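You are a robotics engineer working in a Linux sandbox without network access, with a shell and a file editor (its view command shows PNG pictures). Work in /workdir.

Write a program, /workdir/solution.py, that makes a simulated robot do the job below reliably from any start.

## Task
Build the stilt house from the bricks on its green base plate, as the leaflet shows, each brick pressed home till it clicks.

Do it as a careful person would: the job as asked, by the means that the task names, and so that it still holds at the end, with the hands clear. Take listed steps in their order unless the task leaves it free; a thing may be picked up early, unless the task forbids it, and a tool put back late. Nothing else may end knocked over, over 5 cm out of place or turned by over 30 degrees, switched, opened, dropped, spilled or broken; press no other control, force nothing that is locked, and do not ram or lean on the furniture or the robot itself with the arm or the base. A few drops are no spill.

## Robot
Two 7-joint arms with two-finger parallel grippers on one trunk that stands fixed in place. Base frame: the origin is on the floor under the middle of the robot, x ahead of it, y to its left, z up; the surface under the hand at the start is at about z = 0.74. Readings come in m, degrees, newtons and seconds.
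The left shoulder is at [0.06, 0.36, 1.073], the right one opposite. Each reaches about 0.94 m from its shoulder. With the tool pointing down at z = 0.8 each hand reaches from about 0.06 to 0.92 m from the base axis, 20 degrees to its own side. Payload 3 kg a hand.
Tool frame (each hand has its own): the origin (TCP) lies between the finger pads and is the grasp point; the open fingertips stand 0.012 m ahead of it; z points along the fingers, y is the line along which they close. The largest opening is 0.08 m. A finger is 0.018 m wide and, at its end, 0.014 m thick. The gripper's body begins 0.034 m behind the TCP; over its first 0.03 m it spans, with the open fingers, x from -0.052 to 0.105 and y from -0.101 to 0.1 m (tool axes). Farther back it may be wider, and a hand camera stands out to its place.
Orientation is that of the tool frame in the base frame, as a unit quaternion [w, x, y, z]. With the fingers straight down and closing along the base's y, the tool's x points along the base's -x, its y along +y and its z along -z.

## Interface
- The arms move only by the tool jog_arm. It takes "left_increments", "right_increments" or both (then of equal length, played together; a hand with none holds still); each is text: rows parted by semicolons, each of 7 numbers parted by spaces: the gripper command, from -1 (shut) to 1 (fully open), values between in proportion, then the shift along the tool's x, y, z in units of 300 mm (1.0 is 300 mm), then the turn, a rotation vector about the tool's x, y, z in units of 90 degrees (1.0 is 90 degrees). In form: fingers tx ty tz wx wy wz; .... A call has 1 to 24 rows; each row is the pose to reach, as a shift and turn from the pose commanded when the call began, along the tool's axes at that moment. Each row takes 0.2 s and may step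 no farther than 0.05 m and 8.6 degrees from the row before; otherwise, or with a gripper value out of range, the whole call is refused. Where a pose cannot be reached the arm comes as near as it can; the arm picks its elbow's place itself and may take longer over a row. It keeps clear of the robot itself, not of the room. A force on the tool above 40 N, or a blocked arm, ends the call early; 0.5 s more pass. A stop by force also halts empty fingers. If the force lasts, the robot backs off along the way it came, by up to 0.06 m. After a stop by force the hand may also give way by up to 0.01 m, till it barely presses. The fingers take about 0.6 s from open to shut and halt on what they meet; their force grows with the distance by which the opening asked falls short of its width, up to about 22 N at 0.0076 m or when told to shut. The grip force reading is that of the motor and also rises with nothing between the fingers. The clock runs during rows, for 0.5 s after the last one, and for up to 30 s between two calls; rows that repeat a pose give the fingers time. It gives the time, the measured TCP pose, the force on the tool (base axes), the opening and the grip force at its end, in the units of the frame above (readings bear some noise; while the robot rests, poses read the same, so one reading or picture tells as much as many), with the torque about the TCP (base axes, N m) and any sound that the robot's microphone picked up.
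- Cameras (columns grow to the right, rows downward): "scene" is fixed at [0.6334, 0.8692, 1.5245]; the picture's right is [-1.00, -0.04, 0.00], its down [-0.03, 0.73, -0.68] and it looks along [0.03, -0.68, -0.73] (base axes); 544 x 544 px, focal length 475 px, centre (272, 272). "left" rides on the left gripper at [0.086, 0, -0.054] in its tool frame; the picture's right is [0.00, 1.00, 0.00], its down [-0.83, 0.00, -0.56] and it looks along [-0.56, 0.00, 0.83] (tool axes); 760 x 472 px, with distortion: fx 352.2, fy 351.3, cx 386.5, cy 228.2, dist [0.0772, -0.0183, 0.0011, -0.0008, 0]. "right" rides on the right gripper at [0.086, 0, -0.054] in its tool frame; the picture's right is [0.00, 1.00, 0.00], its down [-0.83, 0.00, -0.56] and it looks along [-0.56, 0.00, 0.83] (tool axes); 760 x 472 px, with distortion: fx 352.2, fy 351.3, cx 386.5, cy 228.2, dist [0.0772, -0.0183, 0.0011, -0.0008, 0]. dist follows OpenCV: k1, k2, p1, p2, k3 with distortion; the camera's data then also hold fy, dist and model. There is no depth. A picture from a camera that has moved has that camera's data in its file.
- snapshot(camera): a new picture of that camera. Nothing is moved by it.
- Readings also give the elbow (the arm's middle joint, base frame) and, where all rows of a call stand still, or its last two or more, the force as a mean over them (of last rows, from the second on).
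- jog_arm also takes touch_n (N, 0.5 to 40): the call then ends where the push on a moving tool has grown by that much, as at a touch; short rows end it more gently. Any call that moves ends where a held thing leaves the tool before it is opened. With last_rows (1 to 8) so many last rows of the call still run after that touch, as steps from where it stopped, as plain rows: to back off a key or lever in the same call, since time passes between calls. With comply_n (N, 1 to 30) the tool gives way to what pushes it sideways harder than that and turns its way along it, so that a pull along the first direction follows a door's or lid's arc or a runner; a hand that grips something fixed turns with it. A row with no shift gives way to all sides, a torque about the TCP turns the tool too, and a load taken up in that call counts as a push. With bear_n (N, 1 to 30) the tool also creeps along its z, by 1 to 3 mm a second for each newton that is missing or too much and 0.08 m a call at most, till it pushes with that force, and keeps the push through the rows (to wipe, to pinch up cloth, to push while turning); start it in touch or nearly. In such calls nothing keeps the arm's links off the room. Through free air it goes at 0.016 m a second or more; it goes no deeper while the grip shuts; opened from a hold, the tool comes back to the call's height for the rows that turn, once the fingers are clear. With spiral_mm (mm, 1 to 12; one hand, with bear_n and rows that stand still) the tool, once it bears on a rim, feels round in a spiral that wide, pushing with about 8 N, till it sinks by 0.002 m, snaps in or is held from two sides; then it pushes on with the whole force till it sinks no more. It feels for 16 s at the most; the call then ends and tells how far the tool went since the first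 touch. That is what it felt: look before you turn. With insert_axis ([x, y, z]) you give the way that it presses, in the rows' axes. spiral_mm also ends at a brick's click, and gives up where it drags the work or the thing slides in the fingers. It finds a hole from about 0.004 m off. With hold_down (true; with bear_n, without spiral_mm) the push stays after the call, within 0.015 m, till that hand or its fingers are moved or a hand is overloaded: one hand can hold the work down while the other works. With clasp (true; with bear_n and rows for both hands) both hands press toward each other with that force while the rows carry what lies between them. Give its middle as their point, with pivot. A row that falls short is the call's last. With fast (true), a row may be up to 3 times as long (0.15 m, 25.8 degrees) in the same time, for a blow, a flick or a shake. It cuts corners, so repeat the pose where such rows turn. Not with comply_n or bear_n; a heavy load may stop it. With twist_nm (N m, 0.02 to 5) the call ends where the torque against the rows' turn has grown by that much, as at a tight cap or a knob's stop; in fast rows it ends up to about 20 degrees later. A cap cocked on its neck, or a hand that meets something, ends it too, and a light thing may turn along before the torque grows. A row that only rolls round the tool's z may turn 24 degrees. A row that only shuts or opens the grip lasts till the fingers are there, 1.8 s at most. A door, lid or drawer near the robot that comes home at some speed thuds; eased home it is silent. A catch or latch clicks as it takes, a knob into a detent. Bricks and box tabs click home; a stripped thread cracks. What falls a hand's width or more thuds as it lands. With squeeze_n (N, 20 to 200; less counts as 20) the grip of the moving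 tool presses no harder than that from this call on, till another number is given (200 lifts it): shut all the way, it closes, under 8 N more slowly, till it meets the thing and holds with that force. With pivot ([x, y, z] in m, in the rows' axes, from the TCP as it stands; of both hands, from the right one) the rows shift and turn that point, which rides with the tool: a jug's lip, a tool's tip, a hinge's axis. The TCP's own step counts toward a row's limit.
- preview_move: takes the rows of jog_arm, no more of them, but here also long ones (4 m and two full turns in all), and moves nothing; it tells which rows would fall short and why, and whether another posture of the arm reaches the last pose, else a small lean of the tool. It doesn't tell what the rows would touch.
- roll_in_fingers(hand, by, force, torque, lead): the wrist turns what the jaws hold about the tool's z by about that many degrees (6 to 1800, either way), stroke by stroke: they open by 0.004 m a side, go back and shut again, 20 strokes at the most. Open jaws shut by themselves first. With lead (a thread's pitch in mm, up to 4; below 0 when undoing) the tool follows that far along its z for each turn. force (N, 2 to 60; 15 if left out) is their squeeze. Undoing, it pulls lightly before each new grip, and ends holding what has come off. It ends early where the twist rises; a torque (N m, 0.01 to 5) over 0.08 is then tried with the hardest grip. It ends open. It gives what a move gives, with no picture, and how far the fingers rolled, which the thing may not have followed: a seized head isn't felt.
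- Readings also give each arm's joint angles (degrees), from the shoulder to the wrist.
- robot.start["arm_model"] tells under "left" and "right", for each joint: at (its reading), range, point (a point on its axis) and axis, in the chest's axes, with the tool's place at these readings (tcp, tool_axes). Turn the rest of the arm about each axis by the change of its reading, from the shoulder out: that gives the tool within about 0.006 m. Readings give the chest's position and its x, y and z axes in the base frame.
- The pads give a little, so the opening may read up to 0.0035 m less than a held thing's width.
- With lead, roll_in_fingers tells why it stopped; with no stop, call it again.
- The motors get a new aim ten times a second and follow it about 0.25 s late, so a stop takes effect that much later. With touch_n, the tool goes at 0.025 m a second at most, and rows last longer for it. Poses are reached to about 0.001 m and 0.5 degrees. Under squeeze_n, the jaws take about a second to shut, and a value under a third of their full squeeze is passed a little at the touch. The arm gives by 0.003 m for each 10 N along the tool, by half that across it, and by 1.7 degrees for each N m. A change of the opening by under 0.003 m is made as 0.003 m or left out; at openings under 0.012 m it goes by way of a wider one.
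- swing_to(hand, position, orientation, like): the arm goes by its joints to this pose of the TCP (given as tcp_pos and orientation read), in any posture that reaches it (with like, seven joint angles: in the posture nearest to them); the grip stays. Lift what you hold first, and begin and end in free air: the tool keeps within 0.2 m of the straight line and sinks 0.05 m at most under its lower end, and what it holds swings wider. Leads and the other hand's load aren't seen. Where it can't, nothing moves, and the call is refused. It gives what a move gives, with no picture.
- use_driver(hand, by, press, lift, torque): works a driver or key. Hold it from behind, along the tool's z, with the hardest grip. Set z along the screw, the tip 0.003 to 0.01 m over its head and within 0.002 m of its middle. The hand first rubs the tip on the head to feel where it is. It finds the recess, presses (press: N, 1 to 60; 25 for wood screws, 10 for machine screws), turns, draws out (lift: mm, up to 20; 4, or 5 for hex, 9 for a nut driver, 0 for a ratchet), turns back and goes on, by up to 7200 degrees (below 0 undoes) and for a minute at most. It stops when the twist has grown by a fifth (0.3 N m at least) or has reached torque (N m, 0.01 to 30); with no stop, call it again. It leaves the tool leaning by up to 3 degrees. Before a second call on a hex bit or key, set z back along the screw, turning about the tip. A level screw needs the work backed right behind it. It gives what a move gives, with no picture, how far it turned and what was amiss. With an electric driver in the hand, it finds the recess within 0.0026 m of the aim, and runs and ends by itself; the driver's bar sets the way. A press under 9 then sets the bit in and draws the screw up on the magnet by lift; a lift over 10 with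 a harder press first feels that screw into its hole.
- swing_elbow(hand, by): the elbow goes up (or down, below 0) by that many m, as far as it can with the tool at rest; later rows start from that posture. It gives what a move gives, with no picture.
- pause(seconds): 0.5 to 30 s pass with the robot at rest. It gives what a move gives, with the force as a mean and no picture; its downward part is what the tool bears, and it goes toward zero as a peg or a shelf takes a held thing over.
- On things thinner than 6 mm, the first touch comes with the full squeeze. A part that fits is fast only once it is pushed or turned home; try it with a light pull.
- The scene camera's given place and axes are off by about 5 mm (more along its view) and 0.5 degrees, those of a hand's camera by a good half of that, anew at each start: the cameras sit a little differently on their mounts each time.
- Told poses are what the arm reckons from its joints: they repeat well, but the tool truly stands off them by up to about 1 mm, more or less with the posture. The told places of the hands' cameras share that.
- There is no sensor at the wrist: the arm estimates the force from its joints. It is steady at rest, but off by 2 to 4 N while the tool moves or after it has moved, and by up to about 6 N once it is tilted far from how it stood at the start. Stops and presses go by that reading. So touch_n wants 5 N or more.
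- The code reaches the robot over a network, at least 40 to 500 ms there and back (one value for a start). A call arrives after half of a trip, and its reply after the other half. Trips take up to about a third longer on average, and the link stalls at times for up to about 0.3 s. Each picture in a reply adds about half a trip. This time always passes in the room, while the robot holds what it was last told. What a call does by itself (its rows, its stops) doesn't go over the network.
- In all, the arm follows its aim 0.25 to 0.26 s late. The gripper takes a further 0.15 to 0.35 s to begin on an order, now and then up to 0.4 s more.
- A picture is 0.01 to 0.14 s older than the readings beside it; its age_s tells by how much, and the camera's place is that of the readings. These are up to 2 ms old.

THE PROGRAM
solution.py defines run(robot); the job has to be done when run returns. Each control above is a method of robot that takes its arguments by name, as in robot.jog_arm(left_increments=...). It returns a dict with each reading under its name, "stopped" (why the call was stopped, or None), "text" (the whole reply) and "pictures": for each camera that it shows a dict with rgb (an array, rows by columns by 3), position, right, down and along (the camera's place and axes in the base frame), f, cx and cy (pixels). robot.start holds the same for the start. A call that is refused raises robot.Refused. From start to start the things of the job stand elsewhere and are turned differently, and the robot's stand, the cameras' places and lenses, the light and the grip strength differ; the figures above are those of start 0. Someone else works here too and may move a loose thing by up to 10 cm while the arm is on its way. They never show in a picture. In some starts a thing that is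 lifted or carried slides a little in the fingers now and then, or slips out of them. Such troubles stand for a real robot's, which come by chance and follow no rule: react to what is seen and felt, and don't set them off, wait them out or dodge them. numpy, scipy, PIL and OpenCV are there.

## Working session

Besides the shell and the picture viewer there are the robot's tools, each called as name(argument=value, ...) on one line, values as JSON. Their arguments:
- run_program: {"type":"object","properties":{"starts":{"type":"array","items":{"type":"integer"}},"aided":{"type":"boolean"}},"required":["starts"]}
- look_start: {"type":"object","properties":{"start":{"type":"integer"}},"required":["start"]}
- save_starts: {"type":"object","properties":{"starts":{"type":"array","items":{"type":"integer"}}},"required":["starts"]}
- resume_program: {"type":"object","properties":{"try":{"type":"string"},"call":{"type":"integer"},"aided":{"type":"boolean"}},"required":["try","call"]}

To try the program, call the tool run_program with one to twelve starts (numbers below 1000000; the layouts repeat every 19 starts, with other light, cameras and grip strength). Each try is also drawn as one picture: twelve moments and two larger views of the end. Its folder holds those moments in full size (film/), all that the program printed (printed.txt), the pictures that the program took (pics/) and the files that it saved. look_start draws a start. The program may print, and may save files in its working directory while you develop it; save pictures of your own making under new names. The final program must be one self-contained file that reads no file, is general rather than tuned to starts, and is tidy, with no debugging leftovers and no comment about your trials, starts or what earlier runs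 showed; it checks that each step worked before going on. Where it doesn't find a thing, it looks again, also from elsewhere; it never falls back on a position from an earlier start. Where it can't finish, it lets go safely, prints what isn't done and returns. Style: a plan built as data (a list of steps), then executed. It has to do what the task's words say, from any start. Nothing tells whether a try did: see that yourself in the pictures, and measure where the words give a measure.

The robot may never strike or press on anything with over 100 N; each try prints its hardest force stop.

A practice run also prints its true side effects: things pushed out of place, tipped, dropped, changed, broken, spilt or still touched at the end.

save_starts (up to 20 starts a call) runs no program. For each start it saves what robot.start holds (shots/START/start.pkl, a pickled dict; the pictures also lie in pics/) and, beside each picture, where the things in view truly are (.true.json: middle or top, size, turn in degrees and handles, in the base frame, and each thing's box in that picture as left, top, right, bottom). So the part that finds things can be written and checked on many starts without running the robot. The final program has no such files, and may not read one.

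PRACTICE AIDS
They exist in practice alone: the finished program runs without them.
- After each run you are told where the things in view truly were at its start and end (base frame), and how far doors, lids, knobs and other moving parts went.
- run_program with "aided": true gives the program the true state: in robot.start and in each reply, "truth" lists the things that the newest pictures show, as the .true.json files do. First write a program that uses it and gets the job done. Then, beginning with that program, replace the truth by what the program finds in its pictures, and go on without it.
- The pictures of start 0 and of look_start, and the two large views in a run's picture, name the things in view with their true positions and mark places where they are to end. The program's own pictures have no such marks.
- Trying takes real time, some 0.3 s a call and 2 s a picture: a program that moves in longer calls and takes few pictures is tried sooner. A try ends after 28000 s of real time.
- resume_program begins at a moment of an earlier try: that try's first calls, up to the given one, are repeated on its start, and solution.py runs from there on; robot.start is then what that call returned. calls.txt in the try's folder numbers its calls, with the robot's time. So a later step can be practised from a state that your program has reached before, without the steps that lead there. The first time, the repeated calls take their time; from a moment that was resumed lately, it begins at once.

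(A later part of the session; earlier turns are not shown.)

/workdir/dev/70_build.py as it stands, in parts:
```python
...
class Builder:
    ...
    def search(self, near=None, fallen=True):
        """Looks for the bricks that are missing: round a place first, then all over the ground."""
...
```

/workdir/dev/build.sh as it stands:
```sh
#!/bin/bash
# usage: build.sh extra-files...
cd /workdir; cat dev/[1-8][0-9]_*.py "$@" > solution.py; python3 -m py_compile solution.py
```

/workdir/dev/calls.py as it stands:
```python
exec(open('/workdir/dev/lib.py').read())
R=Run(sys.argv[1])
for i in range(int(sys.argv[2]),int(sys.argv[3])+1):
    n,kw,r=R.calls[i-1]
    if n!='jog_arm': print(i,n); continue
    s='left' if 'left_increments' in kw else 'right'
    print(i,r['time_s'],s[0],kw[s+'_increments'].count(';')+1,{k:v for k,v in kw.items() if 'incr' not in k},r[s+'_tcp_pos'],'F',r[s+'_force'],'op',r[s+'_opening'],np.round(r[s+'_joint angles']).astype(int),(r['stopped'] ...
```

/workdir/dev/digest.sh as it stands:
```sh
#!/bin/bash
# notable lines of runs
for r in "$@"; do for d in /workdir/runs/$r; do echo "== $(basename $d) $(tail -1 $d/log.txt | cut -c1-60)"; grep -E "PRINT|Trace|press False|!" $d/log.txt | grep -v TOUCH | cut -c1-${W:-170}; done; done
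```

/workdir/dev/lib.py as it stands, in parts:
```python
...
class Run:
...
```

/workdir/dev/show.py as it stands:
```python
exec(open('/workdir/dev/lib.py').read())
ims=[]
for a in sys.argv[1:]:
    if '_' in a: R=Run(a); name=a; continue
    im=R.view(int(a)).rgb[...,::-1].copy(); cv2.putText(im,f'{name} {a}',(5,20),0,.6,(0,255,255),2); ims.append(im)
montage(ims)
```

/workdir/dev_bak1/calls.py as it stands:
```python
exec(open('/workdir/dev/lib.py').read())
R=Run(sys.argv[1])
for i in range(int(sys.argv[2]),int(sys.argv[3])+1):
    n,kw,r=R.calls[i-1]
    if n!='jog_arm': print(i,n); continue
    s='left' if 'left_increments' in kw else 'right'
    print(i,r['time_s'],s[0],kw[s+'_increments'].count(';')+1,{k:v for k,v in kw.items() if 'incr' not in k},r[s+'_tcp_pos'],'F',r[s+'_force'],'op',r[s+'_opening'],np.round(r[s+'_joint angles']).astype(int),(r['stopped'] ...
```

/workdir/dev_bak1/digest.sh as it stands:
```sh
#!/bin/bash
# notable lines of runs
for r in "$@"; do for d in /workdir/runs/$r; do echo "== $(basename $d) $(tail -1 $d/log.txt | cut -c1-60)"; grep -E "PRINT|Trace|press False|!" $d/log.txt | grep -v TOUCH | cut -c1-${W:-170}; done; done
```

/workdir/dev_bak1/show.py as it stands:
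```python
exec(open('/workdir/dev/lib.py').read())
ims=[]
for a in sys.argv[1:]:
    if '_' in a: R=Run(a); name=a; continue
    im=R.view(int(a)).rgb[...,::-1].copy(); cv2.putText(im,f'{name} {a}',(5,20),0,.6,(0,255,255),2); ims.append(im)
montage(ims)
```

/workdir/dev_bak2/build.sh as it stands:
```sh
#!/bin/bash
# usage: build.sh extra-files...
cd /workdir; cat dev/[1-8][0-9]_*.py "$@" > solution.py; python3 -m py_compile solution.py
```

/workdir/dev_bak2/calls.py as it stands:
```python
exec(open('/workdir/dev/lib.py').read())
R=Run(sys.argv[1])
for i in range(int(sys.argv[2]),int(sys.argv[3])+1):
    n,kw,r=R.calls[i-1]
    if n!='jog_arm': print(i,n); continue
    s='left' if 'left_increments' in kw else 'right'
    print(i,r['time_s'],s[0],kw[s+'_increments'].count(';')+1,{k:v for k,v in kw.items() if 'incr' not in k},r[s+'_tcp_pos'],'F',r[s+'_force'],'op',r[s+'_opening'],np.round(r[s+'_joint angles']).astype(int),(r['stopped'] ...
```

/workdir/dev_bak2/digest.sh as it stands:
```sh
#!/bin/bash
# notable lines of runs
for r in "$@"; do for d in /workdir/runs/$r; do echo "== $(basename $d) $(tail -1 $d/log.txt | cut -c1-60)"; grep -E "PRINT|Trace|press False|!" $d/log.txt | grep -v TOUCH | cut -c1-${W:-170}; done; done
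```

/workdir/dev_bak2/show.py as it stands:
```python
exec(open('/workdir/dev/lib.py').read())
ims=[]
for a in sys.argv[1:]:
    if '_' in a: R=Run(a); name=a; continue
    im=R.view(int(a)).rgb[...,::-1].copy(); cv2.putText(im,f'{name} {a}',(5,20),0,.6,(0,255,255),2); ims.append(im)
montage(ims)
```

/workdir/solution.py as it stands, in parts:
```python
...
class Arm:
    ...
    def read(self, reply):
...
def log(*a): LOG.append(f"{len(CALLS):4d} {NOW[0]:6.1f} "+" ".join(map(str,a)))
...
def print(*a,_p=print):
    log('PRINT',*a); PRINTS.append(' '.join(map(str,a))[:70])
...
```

```bash
cd /workdir && python3 dev/story.py 015_start17; dev/build.sh dev/x_dev.py
```

```text
5 new [res2(.735,.270,.811 y174 l82)]
8 turn l res2 (.737,.271,.809 y174 l83) -> (.672,.085,.768 y98 l34) tilt 0
22 new [res2(.674,.082,.755 y82 l0)]
22 attach l res2 | 49 relay l res2 (.794,.052,.755 y98 l0) -> (.765,.065,.756 y-122 l0) tilt 15
60 attach l res2 | 85 END cpu 23 | 
```

run_program(starts=[20,21,25,29,31,16,18,14,15,30], aided=true)

```text
start 20: the program ran to its end; ended at 1291 s after 642 calls; force stops 1, the hardest at 108 N; side effects: none; picture: runs/016_start20/film.png
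truly, at the start (base frame, m): green base plate middle [0.757, -0.073, 0.755], turned -102.0 degrees; brown round brick middle [0.618, -0.393, 0.762], turned 74.0 degrees; brown round brick middle [0.853, 0.272, 0.762], turned -106.0 degrees; brown round brick middle [0.784, 0.283, 0.762], turned -104.0 degrees; brown round brick middle [0.689, -0.362, 0.762], turned -102.0 degrees; orange two-by-six brick middle [0.875, 0.099, 0.762], turned 78.0 degrees; orange two-by-six brick middle [0.642, -0.295, 0.762], turned -105.0 degrees; yellow two-by-six brick middle [0.903, 0.222, 0.762], turned -102.0 degrees; yellow two-by-six brick middle [0.562, -0.344, 0.762], turned 78.0 degrees; red two-by-two sloped brick middle [0.71, -0.299, 0.762], turned 72.0 degrees; red two-by-two sloped brick middle [0.663, -0.204, 0.762], turned -104.0 degrees; white two-by-six brick middle [0.823, 0.174, 0.762], turned -102.0 degrees; white two-by-six brick middle [0.694, 0.192, 0.762], turned -104.0 degrees; red two-by-three sloped brick middle [0.765, 0.216, 0.762], turned -102.0 degrees; red two-by-three sloped brick middle [0.747, 0.132, 0.762], turned 79.0 degrees; red two-by-three sloped brick middle [0.716, 0.292, 0.762], turned -100.0 degrees
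truly, at the end (base frame, m): green base plate middle [0.691, -0.035, 0.755], turned -108.0 degrees; brown round brick middle [0.671, 0.005, 0.768], turned 72.0 degrees; brown round brick middle [0.651, -0.056, 0.768], turned -108.0 degrees; brown round brick middle [0.732, -0.014, 0.768], turned -108.0 degrees; brown round brick middle [0.712, -0.075, 0.768], turned -108.0 degrees; orange two-by-six brick middle [0.661, -0.025, 0.787], turned 72.0 degrees; orange two-by-six brick middle [0.722, -0.045, 0.787], turned -108.0 degrees; yellow two-by-six brick middle [0.682, -0.066, 0.807], turned 162.0 degrees; yellow two-by-six brick middle [0.701, -0.005, 0.807], turned 162.0 degrees; red two-by-two sloped brick middle [0.701, -0.005, 0.826], turned 72.0 degrees; red two-by-two sloped brick middle [0.682, -0.066, 0.826], turned -108.0 degrees; white two-by-six brick middle [0.722, -0.045, 0.826], turned -108.0 degrees; white two-by-six brick middle [0.661, -0.025, 0.826], turned -108.0 degrees; red two-by-three sloped brick middle [0.654, -0.048, 0.845], turned -108.0 degrees; red two-by-three sloped brick middle [0.729, -0.022, 0.845], turned 72.0 degrees; red two-by-three sloped brick middle [0.668, -0.003, 0.845], turned 72.0 degrees
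 642 1290.8 END cpu 135 built 17 2 ['The stilt house is built.']

start 21: the program ran to its end; ended at 823 s after 451 calls; force stops 1, the hardest at 40 N; side effects: none; picture: runs/016_start21/film.png
truly, at the start (base frame, m): green base plate middle [0.778, -0.035, 0.758], turned -102.0 degrees; brown round brick middle [0.642, -0.357, 0.764], turned 75.0 degrees; brown round brick middle [0.869, 0.311, 0.764], turned -105.0 degrees; brown round brick middle [0.801, 0.321, 0.764], turned -103.0 degrees; brown round brick middle [0.713, -0.325, 0.764], turned -101.0 degrees; orange two-by-six brick middle [0.894, 0.138, 0.764], turned 79.0 degrees; orange two-by-six brick middle [0.665, -0.259, 0.764], turned -104.0 degrees; yellow two-by-six brick middle [0.92, 0.261, 0.764], turned -102.0 degrees; yellow two-by-six brick middle [0.586, -0.309, 0.764], turned 78.0 degrees; red two-by-two sloped brick middle [0.734, -0.262, 0.764], turned 73.0 degrees; red two-by-two sloped brick middle [0.685, -0.167, 0.764], turned -103.0 degrees; white two-by-six brick middle [0.841, 0.212, 0.764], turned -101.0 degrees; white two-by-six brick middle [0.711, 0.229, 0.764], turned -104.0 degrees; red two-by-three sloped brick middle [0.782, 0.254, 0.764], turned -101.0 degrees; red two-by-three sloped brick middle [0.765, 0.17, 0.764], turned 80.0 degrees; red two-by-three sloped brick middle [0.732, 0.329, 0.764], turned -100.0 degrees
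truly, at the end (base frame, m): green base plate middle [0.712, -0.003, 0.758], turned -102.0 degrees; brown round brick middle [0.75, 0.022, 0.771], turned 78.0 degrees; brown round brick middle [0.674, -0.027, 0.771], turned -102.0 degrees; brown round brick middle [0.688, 0.035, 0.771], turned -102.0 degrees; brown round brick middle [0.737, -0.041, 0.771], turned -102.0 degrees; orange two-by-six brick middle [0.681, 0.004, 0.79], turned 78.0 degrees; orange two-by-six brick middle [0.744, -0.01, 0.79], turned -102.0 degrees; yellow two-by-six brick middle [0.706, -0.034, 0.809], turned 168.0 degrees; yellow two-by-six brick middle [0.719, 0.028, 0.809], turned 168.0 degrees; red two-by-two sloped brick middle [0.719, 0.028, 0.828], turned 78.0 degrees; red two-by-two sloped brick middle [0.706, -0.034, 0.828], turned -103.0 degrees; white two-by-six brick middle [0.841, 0.034, 0.764], turned -101.0 degrees; white two-by-six brick middle [0.744, -0.01, 0.828], turned -102.0 degrees; red two-by-three sloped brick middle [0.782, 0.254, 0.764], turned -101.0 degrees; red two-by-three sloped brick middle [0.712, 0.14, 0.764], turned 78.0 degrees; red two-by-three sloped brick middle [0.732, 0.329, 0.764], turned -100.0 degrees
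 451  823.1 END cpu 111 built 11 7 ['Not done: brown two-by-six brick at (0, 0) in storey 5.']

start 25: the program ran to its end; ended at 1038 s after 581 calls; force stops 0; side effects: none; picture: runs/016_start25/film.png
truly, at the start (base frame, m): green base plate middle [0.752, -0.049, 0.761], turned -103.0 degrees; brown round brick middle [0.611, -0.368, 0.768], turned 74.0 degrees; brown round brick middle [0.85, 0.296, 0.768], turned -106.0 degrees; brown round brick middle [0.782, 0.307, 0.768], turned -104.0 degrees; brown round brick middle [0.682, -0.338, 0.768], turned -102.0 degrees; orange two-by-six brick middle [0.872, 0.122, 0.768], turned 78.0 degrees; orange two-by-six brick middle [0.636, -0.27, 0.768], turned -105.0 degrees; yellow two-by-six brick middle [0.9, 0.245, 0.768], turned -103.0 degrees; yellow two-by-six brick middle [0.556, -0.319, 0.768], turned 77.0 degrees; red two-by-two sloped brick middle [0.704, -0.275, 0.768], turned 72.0 degrees; red two-by-two sloped brick middle [0.657, -0.179, 0.768], turned -104.0 degrees; white two-by-six brick middle [0.82, 0.197, 0.768], turned -103.0 degrees; white two-by-six brick middle [0.691, 0.217, 0.768], turned -105.0 degrees; red two-by-three sloped brick middle [0.762, 0.24, 0.768], turned -102.0 degrees; red two-by-three sloped brick middle [0.744, 0.157, 0.768], turned 79.0 degrees; red two-by-three sloped brick middle [0.713, 0.316, 0.768], turned -101.0 degrees
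truly, at the end (base frame, m): green base plate middle [0.7, -0.009, 0.761], turned -102.0 degrees; brown round brick middle [0.675, 0.029, 0.774], turned 78.0 degrees; brown round brick middle [0.662, -0.034, 0.774], turned -102.0 degrees; brown round brick middle [0.738, 0.016, 0.774], turned -102.0 degrees; brown round brick middle [0.725, -0.047, 0.774], turned -102.0 degrees; orange two-by-six brick middle [0.669, -0.002, 0.793], turned 78.0 degrees; orange two-by-six brick middle [0.732, -0.015, 0.793], turned -102.0 degrees; yellow two-by-six brick middle [0.694, -0.04, 0.812], turned 168.0 degrees; yellow two-by-six brick middle [0.707, 0.022, 0.812], turned 168.0 degrees; red two-by-two sloped brick middle [0.707, 0.022, 0.832], turned 78.0 degrees; red two-by-two sloped brick middle [0.694, -0.04, 0.832], turned -102.0 degrees; white two-by-six brick middle [0.732, -0.015, 0.832], turned -102.0 degrees; white two-by-six brick middle [0.669, -0.002, 0.832], turned -102.0 degrees; red two-by-three sloped brick middle [0.674, 0.021, 0.851], turned 78.0 degrees; red two-by-three sloped brick middle [0.736, 0.008, 0.851], turned 78.0 degrees; red two-by-three sloped brick middle [0.664, -0.026, 0.851], turned -102.0 degrees
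 581 1038.2 END cpu 88 built 17 1 ['The stilt house is built.']

start 29: the program ran to its end; ended at 907 s after 572 calls; force stops 0; side effects: none; picture: runs/016_start29/film.png
truly, at the start (base frame, m): green base plate middle [0.772, -0.038, 0.763], turned -99.0 degrees; brown round brick middle [0.65, -0.365, 0.769], turned 77.0 degrees; brown round brick middle [0.849, 0.312, 0.769], turned -103.0 degrees; brown round brick middle [0.78, 0.319, 0.769], turned -101.0 degrees; brown round brick middle [0.719, -0.331, 0.769], turned -99.0 degrees; orange two-by-six brick middle [0.881, 0.14, 0.769], turned 81.0 degrees; orange two-by-six brick middle [0.668, -0.266, 0.769], turned -102.0 degrees; yellow two-by-six brick middle [0.901, 0.264, 0.769], turned -99.0 degrees; yellow two-by-six brick middle [0.591, -0.32, 0.769], turned 81.0 degrees; red two-by-two sloped brick middle [0.737, -0.267, 0.769], turned 76.0 degrees; red two-by-two sloped brick middle [0.684, -0.174, 0.769], turned -101.0 degrees; white two-by-six brick middle [0.825, 0.212, 0.769], turned -99.0 degrees; white two-by-six brick middle [0.694, 0.223, 0.769], turned -101.0 degrees; red two-by-three sloped brick middle [0.764, 0.251, 0.769], turned -99.0 degrees; red two-by-three sloped brick middle [0.751, 0.166, 0.769], turned 82.0 degrees; red two-by-three sloped brick middle [0.711, 0.324, 0.769], turned -97.0 degrees
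truly, at the end (base frame, m): green base plate middle [0.719, -0.011, 0.763], turned -82.0 degrees; brown round brick middle [0.755, -0.038, 0.775], turned 98.0 degrees; brown round brick middle [0.692, -0.047, 0.775], turned -82.0 degrees; brown round brick middle [0.683, 0.016, 0.775], turned -82.0 degrees; brown round brick middle [0.746, 0.025, 0.775], turned -82.0 degrees; orange two-by-six brick middle [0.687, -0.016, 0.795], turned 98.0 degrees; orange two-by-six brick middle [0.751, -0.007, 0.795], turned -82.0 degrees; yellow two-by-six brick middle [0.724, -0.043, 0.814], turned -172.0 degrees; yellow two-by-six brick middle [0.715, 0.021, 0.814], turned -172.0 degrees; red two-by-two sloped brick middle [0.715, 0.021, 0.833], turned 98.0 degrees; red two-by-two sloped brick middle [0.723, -0.043, 0.833], turned -82.0 degrees; white two-by-six brick middle [0.687, -0.016, 0.833], turned -82.0 degrees; white two-by-six brick middle [0.751, -0.007, 0.833], turned -82.0 degrees; red two-by-three sloped brick middle [0.684, 0.008, 0.852], turned 98.0 degrees; red two-by-three sloped brick middle [0.747, 0.017, 0.852], turned 98.0 degrees; red two-by-three sloped brick middle [0.691, -0.039, 0.852], turned -82.0 degrees
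 572  907.3 END cpu 111 built 17 1 ['The stilt house is built.']

start 31: the program ran to its end; ended at 885 s after 571 calls; force stops 0; side effects: none; picture: runs/016_start31/film.png
truly, at the start (base frame, m): green base plate middle [0.77, -0.014, 0.752], turned -98.0 degrees; brown round brick middle [0.654, -0.344, 0.758], turned 78.0 degrees; brown round brick middle [0.84, 0.337, 0.758], turned -102.0 degrees; brown round brick middle [0.772, 0.342, 0.758], turned -100.0 degrees; brown round brick middle [0.722, -0.308, 0.758], turned -98.0 degrees; orange two-by-six brick middle [0.875, 0.166, 0.758], turned 82.0 degrees; orange two-by-six brick middle [0.67, -0.244, 0.758], turned -101.0 degrees; yellow two-by-six brick middle [0.894, 0.29, 0.758], turned -98.0 degrees; yellow two-by-six brick middle [0.594, -0.299, 0.758], turned 82.0 degrees; red two-by-two sloped brick middle [0.739, -0.244, 0.758], turned 77.0 degrees; red two-by-two sloped brick middle [0.685, -0.152, 0.758], turned -100.0 degrees; white two-by-six brick middle [0.818, 0.236, 0.758], turned -98.0 degrees; white two-by-six brick middle [0.688, 0.246, 0.758], turned -100.0 degrees; red two-by-three sloped brick middle [0.757, 0.275, 0.758], turned -98.0 degrees; red two-by-three sloped brick middle [0.745, 0.19, 0.758], turned 83.0 degrees; red two-by-three sloped brick middle [0.702, 0.347, 0.758], turned -96.0 degrees
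truly, at the end (base frame, m): green base plate middle [0.708, -0.002, 0.752], turned -95.0 degrees; brown round brick middle [0.679, 0.032, 0.764], turned 85.0 degrees; brown round brick middle [0.674, -0.032, 0.764], turned -95.0 degrees; brown round brick middle [0.743, 0.027, 0.765], turned -95.0 degrees; brown round brick middle [0.738, -0.037, 0.764], turned -94.0 degrees; orange two-by-six brick middle [0.676, 0.0, 0.784], turned 85.0 degrees; orange two-by-six brick middle [0.74, -0.005, 0.784], turned -95.0 degrees; yellow two-by-six brick middle [0.706, -0.034, 0.803], turned 175.0 degrees; yellow two-by-six brick middle [0.711, 0.03, 0.803], turned 175.0 degrees; red two-by-two sloped brick middle [0.711, 0.03, 0.822], turned 86.0 degrees; red two-by-two sloped brick middle [0.706, -0.034, 0.822], turned -95.0 degrees; white two-by-six brick middle [0.74, -0.005, 0.822], turned -95.0 degrees; white two-by-six brick middle [0.676, 0.0, 0.822], turned -95.0 degrees; red two-by-three sloped brick middle [0.678, 0.024, 0.841], turned 86.0 degrees; red two-by-three sloped brick middle [0.742, 0.019, 0.841], turned 85.0 degrees; red two-by-three sloped brick middle [0.674, -0.024, 0.841], turned -94.0 degrees
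 571  884.8 END cpu 74 built 17 1 ['The stilt house is built.']

start 16: the program ran to its end; ended at 926 s after 579 calls; force stops 2, the hardest at 55 N; side effects: none; picture: runs/016_start16/film.png
truly, at the start (base frame, m): green base plate middle [0.744, -0.049, 0.754], turned -103.0 degrees; brown round brick middle [0.6, -0.368, 0.76], turned 73.0 degrees; brown round brick middle [0.845, 0.294, 0.76], turned -107.0 degrees; brown round brick middle [0.777, 0.306, 0.76], turned -105.0 degrees; brown round brick middle [0.672, -0.338, 0.76], turned -103.0 degrees; orange two-by-six brick middle [0.865, 0.121, 0.76], turned 77.0 degrees; orange two-by-six brick middle [0.626, -0.27, 0.76], turned -106.0 degrees; yellow two-by-six brick middle [0.894, 0.243, 0.76], turned -103.0 degrees; yellow two-by-six brick middle [0.545, -0.318, 0.76], turned 77.0 degrees; red two-by-two sloped brick middle [0.694, -0.275, 0.76], turned 72.0 degrees; red two-by-two sloped brick middle [0.648, -0.179, 0.76], turned -105.0 degrees; white two-by-six brick middle [0.814, 0.196, 0.76], turned -103.0 degrees; white two-by-six brick middle [0.685, 0.217, 0.76], turned -105.0 degrees; red two-by-three sloped brick middle [0.757, 0.24, 0.76], turned -103.0 degrees; red two-by-three sloped brick middle [0.737, 0.156, 0.76], turned 78.0 degrees; red two-by-three sloped brick middle [0.708, 0.316, 0.76], turned -101.0 degrees
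truly, at the end (base frame, m): green base plate middle [0.702, -0.028, 0.754], turned -112.0 degrees; brown round brick middle [0.684, 0.013, 0.767], turned 68.0 degrees; brown round brick middle [0.66, -0.046, 0.767], turned -112.0 degrees; brown round brick middle [0.72, -0.07, 0.767], turned -112.0 degrees; orange two-by-six brick middle [0.672, -0.017, 0.786], turned 68.0 degrees; orange two-by-six brick middle [0.732, -0.04, 0.786], turned -112.0 degrees; yellow two-by-six brick middle [0.69, -0.058, 0.805], turned 158.0 degrees; yellow two-by-six brick middle [0.714, 0.001, 0.805], turned 158.0 degrees; red two-by-two sloped brick middle [0.714, 0.001, 0.824], turned 68.0 degrees; red two-by-two sloped brick middle [0.69, -0.058, 0.824], turned -112.0 degrees; white two-by-six brick middle [0.672, -0.017, 0.824], turned -112.0 degrees; white two-by-six brick middle [0.732, -0.04, 0.824], turned -112.0 degrees; red two-by-three sloped brick middle [0.681, 0.006, 0.843], turned 68.0 degrees; red two-by-three sloped brick middle [0.74, -0.018, 0.843], turned 68.0 degrees; red two-by-three sloped brick middle [0.663, -0.039, 0.843], turned -112.0 degrees; red two-by-three sloped brick middle [0.723, -0.062, 0.843], turned -112.0 degrees
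 579  926.1 END cpu 93 built 17 1 ['The stilt house is built.']

start 18: the program ran to its end; ended at 997 s after 550 calls; force stops 0; side effects: none; picture: runs/016_start18/film.png
truly, at the start (base frame, m): green base plate middle [0.763, 0.189, 0.757], turned -82.0 degrees; brown round brick middle [0.743, -0.16, 0.764], turned 94.0 degrees; brown round brick middle [0.734, 0.546, 0.764], turned -86.0 degrees; brown round brick middle [0.666, 0.532, 0.764], turned -84.0 degrees; brown round brick middle [0.799, -0.106, 0.764], turned -82.0 degrees; orange two-by-six brick middle [0.815, 0.391, 0.764], turned 98.0 degrees; orange two-by-six brick middle [0.731, -0.06, 0.764], turned -85.0 degrees; yellow two-by-six brick middle [0.798, 0.516, 0.764], turned -82.0 degrees; yellow two-by-six brick middle [0.673, -0.133, 0.764], turned 98.0 degrees; red two-by-two sloped brick middle [0.797, -0.04, 0.764], turned 93.0 degrees; red two-by-two sloped brick middle [0.719, 0.033, 0.764], turned -84.0 degrees; white two-by-six brick middle [0.74, 0.443, 0.764], turned -82.0 degrees; white two-by-six brick middle [0.612, 0.416, 0.764], turned -84.0 degrees; red two-by-three sloped brick middle [0.671, 0.463, 0.764], turned -82.0 degrees; red two-by-three sloped brick middle [0.683, 0.378, 0.764], turned 99.0 degrees; red two-by-three sloped brick middle [0.599, 0.517, 0.764], turned -80.0 degrees
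truly, at the end (base frame, m): green base plate middle [0.769, 0.188, 0.757], turned -82.0 degrees; brown round brick middle [0.733, 0.216, 0.77], turned 98.0 degrees; brown round brick middle [0.741, 0.152, 0.77], turned -82.0 degrees; orange two-by-six brick middle [0.737, 0.184, 0.789], turned -82.0 degrees; yellow two-by-six brick middle [0.765, 0.22, 0.808], turned -172.0 degrees; yellow two-by-six brick middle [0.773, 0.157, 0.808], turned -172.0 degrees; red two-by-two sloped brick middle [0.773, 0.157, 0.828], turned -82.0 degrees; red two-by-two sloped brick middle [0.765, 0.22, 0.828], turned 98.0 degrees; white two-by-six brick middle [0.801, 0.193, 0.828], turned -82.0 degrees; white two-by-six brick middle [0.737, 0.184, 0.828], turned -82.0 degrees; red two-by-three sloped brick middle [0.804, 0.169, 0.847], turned -82.0 degrees; red two-by-three sloped brick middle [0.797, 0.216, 0.847], turned 98.0 degrees; red two-by-three sloped brick middle [0.734, 0.208, 0.847], turned 98.0 degrees; red two-by-three sloped brick middle [0.741, 0.16, 0.847], turned -82.0 degrees; brown two-by-six brick middle [0.769, 0.188, 0.866], turned -172.0 degrees
 550  997.1 END cpu 94 built 17 1 ['The stilt house is built.']

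start 14: the program ran to its end; ended at 951 s after 566 calls; force stops 0; side effects: none; picture: runs/016_start14/film.png
truly, at the start (base frame, m): green base plate middle [0.732, 0.181, 0.746], turned -85.0 degrees; brown round brick middle [0.697, -0.167, 0.753], turned 92.0 degrees; brown round brick middle [0.717, 0.538, 0.753], turned -88.0 degrees; brown round brick middle [0.649, 0.528, 0.753], turned -86.0 degrees; brown round brick middle [0.755, -0.116, 0.753], turned -84.0 degrees; orange two-by-six brick middle [0.792, 0.38, 0.753], turned 96.0 degrees; orange two-by-six brick middle [0.69, -0.066, 0.753], turned -87.0 degrees; yellow two-by-six brick middle [0.78, 0.506, 0.753], turned -85.0 degrees; yellow two-by-six brick middle [0.629, -0.138, 0.753], turned 95.0 degrees; red two-by-two sloped brick middle [0.757, -0.049, 0.753], turned 90.0 degrees; red two-by-two sloped brick middle [0.682, 0.027, 0.753], turned -86.0 degrees; white two-by-six brick middle [0.719, 0.436, 0.753], turned -84.0 degrees; white two-by-six brick middle [0.59, 0.413, 0.753], turned -87.0 degrees; red two-by-three sloped brick middle [0.651, 0.458, 0.753], turned -84.0 degrees; red two-by-three sloped brick middle [0.659, 0.373, 0.753], turned 97.0 degrees; red two-by-three sloped brick middle [0.581, 0.515, 0.753], turned -83.0 degrees
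truly, at the end (base frame, m): green base plate middle [0.736, 0.181, 0.746], turned -84.0 degrees; brown round brick middle [0.707, 0.146, 0.759], turned 96.0 degrees; brown round brick middle [0.701, 0.21, 0.759], turned -84.0 degrees; orange two-by-six brick middle [0.704, 0.178, 0.778], turned -84.0 degrees; yellow two-by-six brick middle [0.733, 0.213, 0.798], turned -174.0 degrees; yellow two-by-six brick middle [0.739, 0.149, 0.798], turned -174.0 degrees; red two-by-two sloped brick middle [0.739, 0.149, 0.817], turned -84.0 degrees; red two-by-two sloped brick middle [0.733, 0.213, 0.817], turned 96.0 degrees; white two-by-six brick middle [0.768, 0.184, 0.817], turned -84.0 degrees; white two-by-six brick middle [0.704, 0.178, 0.817], turned -84.0 degrees; red two-by-three sloped brick middle [0.77, 0.161, 0.836], turned -84.0 degrees; red two-by-three sloped brick middle [0.765, 0.208, 0.836], turned 96.0 degrees; red two-by-three sloped brick middle [0.702, 0.202, 0.836], turned 96.0 degrees; red two-by-three sloped brick middle [0.706, 0.154, 0.836], turned -84.0 degrees; brown two-by-six brick middle [0.736, 0.181, 0.855], turned -174.0 degrees
 566  950.5 END cpu 86 built 17 1 ['The stilt house is built.']

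start 15: the program ran to its end; ended at 940 s after 558 calls; force stops 0; side effects: none; picture: runs/016_start15/film.png
truly, at the start (base frame, m): green base plate middle [0.757, 0.137, 0.756], turned -89.0 degrees; brown round brick middle [0.698, -0.208, 0.763], turned 88.0 degrees; brown round brick middle [0.767, 0.495, 0.763], turned -92.0 degrees; brown round brick middle [0.699, 0.489, 0.763], turned -90.0 degrees; brown round brick middle [0.759, -0.161, 0.763], turned -88.0 degrees; orange two-by-six brick middle [0.831, 0.332, 0.763], turned 92.0 degrees; orange two-by-six brick middle [0.698, -0.107, 0.763], turned -91.0 degrees; yellow two-by-six brick middle [0.828, 0.457, 0.763], turned -89.0 degrees; yellow two-by-six brick middle [0.632, -0.174, 0.763], turned 91.0 degrees; red two-by-two sloped brick middle [0.765, -0.095, 0.763], turned 86.0 degrees; red two-by-two sloped brick middle [0.696, -0.013, 0.763], turned -90.0 degrees; white two-by-six brick middle [0.762, 0.392, 0.763], turned -88.0 degrees; white two-by-six brick middle [0.632, 0.379, 0.763], turned -91.0 degrees; red two-by-three sloped brick middle [0.696, 0.419, 0.763], turned -88.0 degrees; red two-by-three sloped brick middle [0.698, 0.334, 0.763], turned 93.0 degrees; red two-by-three sloped brick middle [0.63, 0.481, 0.763], turned -87.0 degrees
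truly, at the end (base frame, m): green base plate middle [0.758, 0.135, 0.756], turned -87.0 degrees; brown round brick middle [0.727, 0.101, 0.769], turned -177.0 degrees; brown round brick middle [0.788, 0.168, 0.769], turned -87.0 degrees; brown round brick middle [0.724, 0.165, 0.769], turned -87.0 degrees; orange two-by-six brick middle [0.79, 0.136, 0.788], turned 93.0 degrees; orange two-by-six brick middle [0.726, 0.133, 0.788], turned -87.0 degrees; yellow two-by-six brick middle [0.756, 0.167, 0.807], turned -177.0 degrees; yellow two-by-six brick middle [0.759, 0.103, 0.807], turned -177.0 degrees; red two-by-two sloped brick middle [0.759, 0.103, 0.827], turned -87.0 degrees; red two-by-two sloped brick middle [0.756, 0.167, 0.827], turned 93.0 degrees; white two-by-six brick middle [0.79, 0.137, 0.827], turned -87.0 degrees; white two-by-six brick middle [0.726, 0.133, 0.827], turned -87.0 degrees; red two-by-three sloped brick middle [0.791, 0.113, 0.846], turned -87.0 degrees; red two-by-three sloped brick middle [0.789, 0.161, 0.846], turned 93.0 degrees; red two-by-three sloped brick middle [0.725, 0.157, 0.846], turned 93.0 degrees; red two-by-three sloped brick middle [0.727, 0.109, 0.846], turned -87.0 degrees
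 558  939.7 END cpu 101 built 17 1 ['The stilt house is built.']

start 30: the program ran to its end; ended at 988 s after 642 calls; force stops 1, the hardest at 49 N; side effects: none; picture: runs/016_start30/film.png
truly, at the start (base frame, m): green base plate middle [0.758, 0.091, 0.751], turned -90.0 degrees; brown round brick middle [0.689, -0.251, 0.757], turned 86.0 degrees; brown round brick middle [0.779, 0.449, 0.757], turned -94.0 degrees; brown round brick middle [0.71, 0.445, 0.757], turned -92.0 degrees; brown round brick middle [0.752, -0.206, 0.757], turned -90.0 degrees; orange two-by-six brick middle [0.838, 0.284, 0.757], turned 90.0 degrees; orange two-by-six brick middle [0.692, -0.15, 0.757], turned -93.0 degrees; yellow two-by-six brick middle [0.839, 0.41, 0.757], turned -90.0 degrees; yellow two-by-six brick middle [0.624, -0.215, 0.757], turned 90.0 degrees; red two-by-two sloped brick middle [0.76, -0.14, 0.757], turned 85.0 degrees; red two-by-two sloped brick middle [0.693, -0.057, 0.757], turned -92.0 degrees; white two-by-six brick middle [0.771, 0.346, 0.757], turned -90.0 degrees; white two-by-six brick middle [0.641, 0.337, 0.757], turned -92.0 degrees; red two-by-three sloped brick middle [0.705, 0.376, 0.757], turned -90.0 degrees; red two-by-three sloped brick middle [0.705, 0.29, 0.757], turned 91.0 degrees; red two-by-three sloped brick middle [0.641, 0.439, 0.757], turned -88.0 degrees
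truly, at the end (base frame, m): green base plate middle [0.747, 0.089, 0.751], turned -96.0 degrees; brown round brick middle [0.712, 0.061, 0.763], turned 84.0 degrees; brown round brick middle [0.776, 0.054, 0.763], turned -96.0 degrees; brown round brick middle [0.719, 0.124, 0.763], turned -96.0 degrees; orange two-by-six brick middle [0.715, 0.092, 0.783], turned -96.0 degrees; yellow two-by-six brick middle [0.75, 0.121, 0.802], turned 174.0 degrees; yellow two-by-six brick middle [0.744, 0.058, 0.802], turned -6.0 degrees; red two-by-two sloped brick middle [0.744, 0.058, 0.821], turned -95.0 degrees; red two-by-two sloped brick middle [0.75, 0.121, 0.821], turned 85.0 degrees; white two-by-six brick middle [0.779, 0.086, 0.821], turned -96.0 degrees; white two-by-six brick middle [0.715, 0.092, 0.821], turned -96.0 degrees; red two-by-three sloped brick middle [0.777, 0.062, 0.84], turned -96.0 degrees; red two-by-three sloped brick middle [0.781, 0.11, 0.84], turned 84.0 degrees; red two-by-three sloped brick middle [0.718, 0.116, 0.84], turned 84.0 degrees; red two-by-three sloped brick middle [0.713, 0.069, 0.84], turned -96.0 degrees; brown two-by-six brick middle [0.747, 0.089, 0.859], turned 174.0 degrees
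 642  988.4 END cpu 122 built 17 3 ['The stilt house is built.']
```

```bash
cd /workdir && W=230 dev/digest.sh '016*' | grep -v "Not done\|is built"
```

```text
== 016_start14  566  950.5 END cpu 86 built 17
== 016_start15  558  939.7 END cpu 101 built 17
== 016_start16  579  926.1 END cpu 93 built 17
 344  591.5    ! stopped in row 1 (right hand): the force on the tool passed its limit at 55 N (the readings are from after the stop) ['heard: click'] [0.6857, -0.0575, 0.8315] [0.2, -0.3, 3.2] 0.0308
 417  703.3    ! stopped in row 1 (left hand): the force on the tool passed its limit at 40 N (the readings are from after the stop) ['heard: click'] [0.6696, -0.018, 0.832] [-3.0, -1.1, 2.1] 0.0308
== 016_start18  550  997.1 END cpu 94 built 17
== 016_start20  642 1290.8 END cpu 135 built 17
 101  229.3    ! stopped in row 14 (right hand): the held thing left the tool [] [0.6662, -0.0323, 0.8041] [0.0, 2.6, -0.7] 0.0
 101  229.3 PRINT Looking again: the brown round brick slipped out of the fingers.
 569 1152.5    ! stopped in row 18 (left hand): the force on the tool passed its limit at 108 N (the readings are from after the stop) [] [0.796, 0.076, 0.7855] [-1.0, 0.0, 0.6] 0.0
== 016_start21  451  823.1 END cpu 111 built 11
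  47  115.0 PRINT Looking again: the brown round brick is not where it was.
 303  574.7    ! stopped in row 2 (left hand): the force on the tool passed its limit at 40 N (the readings are from after the stop) [] [0.8791, 0.2313, 0.7871] [0.9, -0.1, -0.4] 0.0
== 016_start25  581 1038.2 END cpu 88 built 17
== 016_start29  572  907.3 END cpu 111 built 17
== 016_start30  642  988.4 END cpu 122 built 17
 261  437.9 PRINT Looking again: the yellow two-by-six brick is not where it was.
 338  579.1    ! stopped in row 2 (left hand): the force on the tool passed its limit at 49 N (the readings are from after the stop) ['heard: click'] [0.7494, 0.1156, 0.8281] [-0.9, 0.8, 5.1] 0.031
 508  817.1    ! stopped in row 8 (left hand): the held thing left the tool [] [0.661, 0.3523, 0.7945] [-0.1, 1.9, 0.8] 0.0
 508  817.1 PRINT Looking again: the red two-by-three sloped brick slipped out of the fingers.
== 016_start31  571  884.8 END cpu 74 built 17
  64  137.2    !  ['heard: click, pop'] [0.7365, 0.0262, 0.7723] [-0.3, 0.2, 13.0] 0.0302
```

```bash
cd /workdir && awk '$1>=560 && $1<=575' runs/016_start20/log.txt | cut -c1-200; python3 dev/calls.py 016_start20 567 570; awk '$1>=298 && $1<=304' runs/016_start21/log.txt | cut -c1-200 | grep MOVE; python3 dev/calls.py 016_start21 301 304;  awk '$1>=338 && $1<=345' runs/016_start16/log.txt | cut -c1-200; awk '$1>=333 && $1<=339' runs/016_start30/log.txt | cut -c1-200; python3 dev/show.py 016_start20 566 573
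```

```text
 563 1131.6   sight res3 rel [-0.07 -0.06 -0.25 -0.27 -0.08  0.39] tool [-0.07  0.06] aside 0.26 dH [-0.79  0.47  0.09] dP [ 0.41 -0.01 -0.02  0.01] [0.99, 0.98, 0.98, 0.95]
 563 1131.6 MOVE drag left res3 (0.8448,0.0420,0.7491 y-12.6 l0.0) -> (0.7758,0.1109,0.7491 y-12.6 l0.0) tilt 45 wrist [150, 146] slack [37, 118]
 566 1137.8   update 0.8s seen 1 loose 2 missing [] new [] gone []
 568 1148.1    ! stopped in row 8 (left hand): TOUCH [] [0.8295, 0.0482, 0.7864] [-2.1, -3.1, -1.3] 0.0
 569 1152.5    ! stopped in row 18 (left hand): the force on the tool passed its limit at 108 N (the readings are from after the stop) [] [0.796, 0.076, 0.7855] [-1.0, 0.0, 0.6] 0.0
 573 1161.6   update 4.8s seen 1 loose 2 missing [] new ['res3(0.8139,0.0779,0.7493 y13.7 l0.0)'] gone ['res3']
 573 1161.6 MOVE relay left res3 (0.8139,0.0779,0.7493 y13.7 l0.0) -> (0.7682,0.0735,0.7501 y-102.4 l0.0) tilt 15 wrist [84, -42] slack [33, 42]
567 1145.5 l 23 {} [0.8291, 0.0482, 0.7963] F [-2.1, -2.4, -1.5] op 0.0 [ 7 68 18 63 41 34 87] 
568 1148.1 l 9 {'touch_n': 6} [0.8295, 0.0482, 0.7864] F [-2.1, -3.1, -1.3] op 0.0 [ 7 70 18 61 41 34 87] stopped in row 8 (left hand): the force on the tool changed by as much
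569 1152.5 l 23 {'bear_n': 7} [0.796, 0.076, 0.7855] F [-1.0, 0.0, 0.6] op 0.0 [ 1 62 23 77 46 28 77] stopped in row 18 (left hand): the force on the tool passed its limit 
570 1153.8 l 1 {} [0.796, 0.0762, 0.8145] F [-2.7, -1.9, -1.5] op 0.0 [ 1 58 23 80 46 28 79] 
301 570.1 l 9 {'touch_n': 6} [0.9206, 0.2611, 0.7877] F [0.3, 0.7, -2.0] op 0.0 [  -4   75   17   55  -25   17 -175] stopped in row 9 (left hand): the force on the tool changed by as much
302 573.6 l 14 {'bear_n': 7} [0.8881, 0.2342, 0.7869] F [4.3, 3.5, 16.2] op 0.0 [  -1   67   12   69  -27    8 -166] 
303 574.7 l 14 {'bear_n': 7} [0.8791, 0.2313, 0.7871] F [0.9, -0.1, -0.4] op 0.0 [  -1   65   11   73  -28    8 -165] stopped in row 2 (left hand): the force on the tool passed its limit a
304 575.7 l 1 {} [0.8792, 0.2321, 0.8164] F [-0.1, 0.8, -1.4] op 0.0 [  -2   62   12   75  -28   10 -165] 
 338  583.9   sight res2 rel [-0.39  0.16  4.39  0.3  -0.14  0.2 ] tool [-0.39 -0.21] aside 0.48 dH [ 0.1  -0.02  0.03] dP [ 0.04  0.01 -0.13 -0.  ] [1.0, 0.98, 0.98, 0.97]
 344  591.5    ! stopped in row 1 (right hand): the force on the tool passed its limit at 55 N (the readings are from after the stop) ['heard: click'] [0.6857, -0.0575, 0.8315] [0.2, -0.3, 3.2] 0.0308
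 344  591.5   press True 10/0.0 15/-0.1 19/-0.4 25/-0.5 26/-1.0 3*/-4.9 drift [ 0.21  0.07  4.9   0.22 -0.13 -0.16]
 333  573.4   sight res2 rel [-0.16  0.1   4.31  0.37 -0.38 -0.02] tool [-0.12 -0.15] aside 0.2 dH [ 0.19 -0.27 -0.04] dP [ 0.01 -0.03  0.24  0.01] [0.98, 0.98, 0.98, 0.95]
 338  579.1    ! stopped in row 2 (left hand): the force on the tool passed its limit at 49 N (the readings are from after the stop) ['heard: click'] [0.7494, 0.1156, 0.8281] [-0.9, 0.8, 5.1] 0.031
 338  579.1   press True 12/0.0 18/-0.1 22/-0.1 25/-0.3 5*/-4.1 drift [ 0.4  -1.09  4.11 -0.01 -0.32  0.08]
```

View /workdir/tmp/m.png

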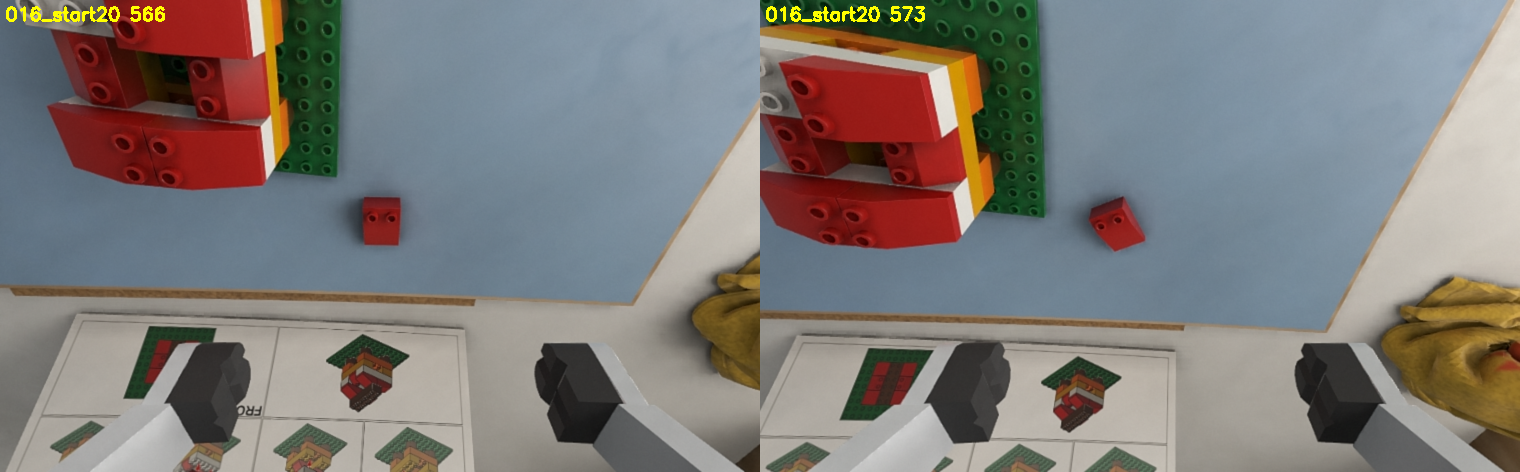

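```bash
cd /workdir && cat > tmp/a.py <<'E'
exec(open('/workdir/dev/lib.py').read())
import collections
C=collections.Counter()
for d in sorted(glob.glob('runs/01[0236]*')):
    for l in open(d+'/log.txt'):
        if 'MOVE drag' in l: w=l.split(); C[d[5:8],w[5]]+=1
print(C)
R=Run('016_start20'); rows=R.calls[568][1]['left_increments'].split('; '); print(R.calls[568][2]['text'][-420:])
for c in (567,568): print([(t['name'][:16],t['centre'],t['yaw'],t['tilt']) for t in R.calls[c][2]['truth'] if t['centre'][2]<.765])
open('solution.py','w').write(f'''
rows={rows!r}
def run(robot):
    r=robot.jog_arm(left_increments="; ".join(rows[:16]),bear_n=7)
    def p(r): print(r['left_tcp_pos'],r['left_force'],r['left_opening'],[(t['centre'],t['yaw'],t['tilt']) for t in r['truth'] if 'sloped' in t['name'] and t['centre'][2]<.78],(r['stopped'] or '')[40:85])
    p(r)
    import numpy as np
    d=np.array(rows[10].split(),float)-np.array(rows[9].split(),float); d[0]=-1
    for i in range(4): p(robot.jog_arm(left_increments=" ".join("%.6f"%x for x in d)))
    robot.snapshot(camera='left')
''')
E
python3 tmp/a.py
```

```text
Counter({('016', 'grb100'): 9, ('010', 'grb100'): 8, ('016', 'yeb12'): 7, ('016', 'orb12'): 6, ('013', 'res3'): 5, ('012', 'grb100'): 4, ('012', 'whb12'): 4, ('013', 'grb100'): 4, ('010', 'whb12'): 3, ('013', 'yeb12'): 3, ('010', 'res3'): 2, ('010', 'orb12'): 2, ('012', 'orb12'): 2, ('012', 'yeb12'): 2, ('013', 'res2'): 2, ('016', 'whb12'): 2, ('016', 'res3'): 2, ('010', 'yeb12'): 1, ('012', 'res2'): 1, ('012', 'res3'): 1, ('013', 'whb12'): 1, ('013', 'brr4'): 1, ('013', 'orb12'): 1})
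ight_elbow: [0.1709, -0.404, 1.3769]
left joints allow a turn about the tool's z of: [340.0, -50.0]
chest position: [-0.0002, -0.0002, 1.0729]
chest axes: [[1.0, 0.0, 0.0001], [0.0, 1.0, 0.0002], [-0.0001, -0.0002, 1.0]]
stops so far: 1, the hardest at 108 N
stopped in row 18 (left hand): the force on the tool passed its limit at 108 N (the readings are from after the stop); the commanded pose is now the measured one
[('green base plate', [0.693, -0.036, 0.755], -108.0, 0), ('red two-by-three', [0.844, 0.043, 0.762], -12.0, 0)]
[('green base plate', [0.693, -0.035, 0.755], -108.0, 0), ('red two-by-three', [0.813, 0.078, 0.762], 14.0, 0)]
```

resume_program(try="016_start20", call=568, aided=true)

```text
start 20: the program ran to its end; ended at 1158 s after 6 calls; force stops 0; side effects: stilt house is still touched; picture: runs/017_start20/film.png
truly, at the start (base frame, m): green base plate middle [0.757, -0.073, 0.755], turned -102.0 degrees; brown round brick middle [0.618, -0.393, 0.762], turned 74.0 degrees; brown round brick middle [0.853, 0.272, 0.762], turned -106.0 degrees; brown round brick middle [0.784, 0.283, 0.762], turned -104.0 degrees; brown round brick middle [0.689, -0.362, 0.762], turned -102.0 degrees; orange two-by-six brick middle [0.875, 0.099, 0.762], turned 78.0 degrees; orange two-by-six brick middle [0.642, -0.295, 0.762], turned -105.0 degrees; yellow two-by-six brick middle [0.903, 0.222, 0.762], turned -102.0 degrees; yellow two-by-six brick middle [0.562, -0.344, 0.762], turned 78.0 degrees; red two-by-two sloped brick middle [0.71, -0.299, 0.762], turned 72.0 degrees; red two-by-two sloped brick middle [0.663, -0.204, 0.762], turned -104.0 degrees; white two-by-six brick middle [0.823, 0.174, 0.762], turned -102.0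 degrees; white two-by-six brick middle [0.694, 0.192, 0.762], turned -104.0 degrees; red two-by-three sloped brick middle [0.765, 0.216, 0.762], turned -102.0 degrees; red two-by-three sloped brick middle [0.747, 0.132, 0.762], turned 79.0 degrees; red two-by-three sloped brick middle [0.716, 0.292, 0.762], turned -100.0 degrees
truly, at the end (base frame, m): green base plate middle [0.692, -0.035, 0.755], turned -108.0 degrees; brown round brick middle [0.672, 0.005, 0.768], turned 72.0 degrees; brown round brick middle [0.733, -0.015, 0.768], turned -107.0 degrees; brown round brick middle [0.713, -0.076, 0.768], turned -107.0 degrees; orange two-by-six brick middle [0.662, -0.026, 0.787], turned 73.0 degrees; orange two-by-six brick middle [0.723, -0.045, 0.787], turned -107.0 degrees; yellow two-by-six brick middle [0.683, -0.066, 0.807], turned 162.0 degrees; yellow two-by-six brick middle [0.702, -0.005, 0.807], turned 162.0 degrees; red two-by-two sloped brick middle [0.683, -0.066, 0.826], turned -108.0 degrees; white two-by-six brick middle [0.723, -0.045, 0.826], turned -107.0 degrees; white two-by-six brick middle [0.662, -0.026, 0.826], turned -107.0 degrees; red two-by-three sloped brick middle [0.798, 0.085, 0.762], turned 6.0 degrees; red two-by-three sloped brick middle [0.73, -0.022, 0.845], turned 73.0 degrees; red two-by-three sloped brick middle [0.669, -0.003, 0.845], turned 73.0 degrees; red two-by-three sloped brick middle [0.716, -0.068, 0.845], turned -107.0 degrees; brown two-by-six brick middle [0.589, -0.218, 0.762], turned 76.0 degrees
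[0.7955, 0.073, 0.7845] [4.5, -7.5, 24.2] 0.0 [([0.813, 0.072, 0.762], 4.0, 0)] 
[0.7917, 0.0762, 0.7845] [3.7, -6.9, 25.1] 0.0 [([0.809, 0.075, 0.762], 4.0, 0)] 
[0.788, 0.0798, 0.7845] [3.4, -7.2, 24.4] 0.0 [([0.805, 0.079, 0.762], 5.0, 0)] 
[0.7846, 0.0831, 0.7845] [4.0, -6.0, 25.1] 0.0 [([0.802, 0.082, 0.762], 5.0, 0)] 
[0.7813, 0.0862, 0.7844] [3.8, -7.1, 25.1] 0.0 [([0.798, 0.085, 0.762], 6.0, 0)]
```

```bash
cd /workdir && cat > tmp/pr.py <<'E'
import glob,re,sys,numpy as np
rows=[]
for pat in sys.argv[1:]:
  for d in sorted(glob.glob('runs/'+pat)):
    last=None
    for l in open(d+'/log.txt'):
        if 'MOVE' in l: side=l.split()[4]
        m=re.search(r'sight (\w+) rel \[(.*?)\] tool \[(.*?)\] aside (\S+)',l)
        if m: last=m
        m=re.search(r'press (\w+) (.*) drift \[(.*)\]',l)
        if m:
            st=[(float(x.split('/')[0].strip('*')),float(x.split('/')[1]),'*' in x) for x in m[2].split()]
            k=[i for i,s in enumerate(st) if s[2]]; k=k[0] if k else len(st)
            rel=np.array(last[2].split(),float); dr=np.array(m[3].split(),float)
            rows.append((last[1],rel[2],max([s[0] for s in st[:k]] or [0]),d[5:]+':'+l.split()[0],side[0],rel[[0,1,5]],last[3],dr[:2],m[1]))
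for kind in sorted({r[0] for r in rows}):
    for hi in (0,1):
        f=[r[2] for r in rows if r[0]==kind and (r[1]>3.75)==hi]
        if f: print(kind,'high' if hi else 'low ',len(f),np.percentile(f,[10,50,90,100]).round())
for r in sorted(rows,key=lambda r:-r[2])[:16]: print(*r)
E
python3 tmp/pr.py '016*' '012*'
```

```text
brb12 low  13 [20. 23. 26. 26.]
brb12 high 2 [21. 22. 23. 23.]
brr4 low  72 [ 9. 11. 14. 15.]
orb12 low  27 [17. 19. 20. 25.]
orb12 high 7 [19. 20. 20. 21.]
res2 low  29 [ 8. 10. 11. 12.]
res2 high 3 [13. 25. 26. 26.]
res3 low  54 [15. 17. 19. 21.]
res3 high 6 [18. 21. 24. 26.]
whb12 low  23 [18. 24. 26. 27.]
whb12 high 8 [21. 22. 23. 25.]
yeb12 low  26 [17. 19. 20. 23.]
yeb12 high 6 [18. 21. 22. 22.]
whb12 3.68 27.0 016_start16:417 l [-0.24 -0.02  0.05]  0.24 -0.02 [-0.28  0.1 ] True
whb12 3.7 27.0 016_start18:370 l [ 0.18 -0.04 -0.01] 0.17 0.02 [-0.15  0.41] True
res2 4.39 26.0 016_start16:344 r [-0.39  0.16  0.2 ] -0.39 -0.21 [0.21 0.07] True
whb12 3.65 26.0 016_start25:391 l [ 0.28 -0.07  0.  ] 0.27 0.06 [-0.08  0.12] True
brb12 3.67 26.0 016_start29:567 l [-0.07  0.03 -0.1 ] -0.09  0.01 [-0.09  0.05] True
whb12 3.6 26.0 016_start30:419 l [-0.15  0.06  0.06] 0.15 0.05 [0.31 0.08] True
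res3 4.04 26.0 016_start30:604 r [ 0.8  -0.02  0.24]  0.81 -0.05 [-0.35 -0.29] True
whb12 3.67 26.0 012_start8:411 l [ 0.31  0.09 -0.11]  0.27 -0.08 [-0.3   0.67] True
brb12 3.52 26.0 012_start9:537 l [0.11 0.07 0.03]  0.09 -0.07 [0.2  0.03] True
orb12 3.67 25.0 016_start30:225 l [-0.02 -0.03  0.06] -0.02  0.01 [-0.27  0.34] True
res2 4.31 25.0 016_start30:338 l [-0.16  0.1  -0.02] -0.12 -0.15 [ 0.4  -1.09] True
whb12 3.77 25.0 016_start30:444 l [-0.23 -0.09  0.02]  0.21 -0.08 [ 0.11 -0.21] True
brb12 3.65 25.0 016_start30:637 l [-0.01  0.11  0.02] -0.   -0.09 [0.41 0.25] True
whb12 3.52 25.0 012_start4:434 l [ 0.2   0.05 -0.06]  0.22 -0.04 [-0.04  0.09] True
whb12 3.67 24.0 016_start15:410 l [ 0.33 -0.03 -0.05] 0.32 0.04 [-0.3   0.27] True
whb12 3.63 24.0 016_start18:397 l [ 0.12 -0.02  0.02] 0.15 0.03 [ 0.19 -0.18] True
```

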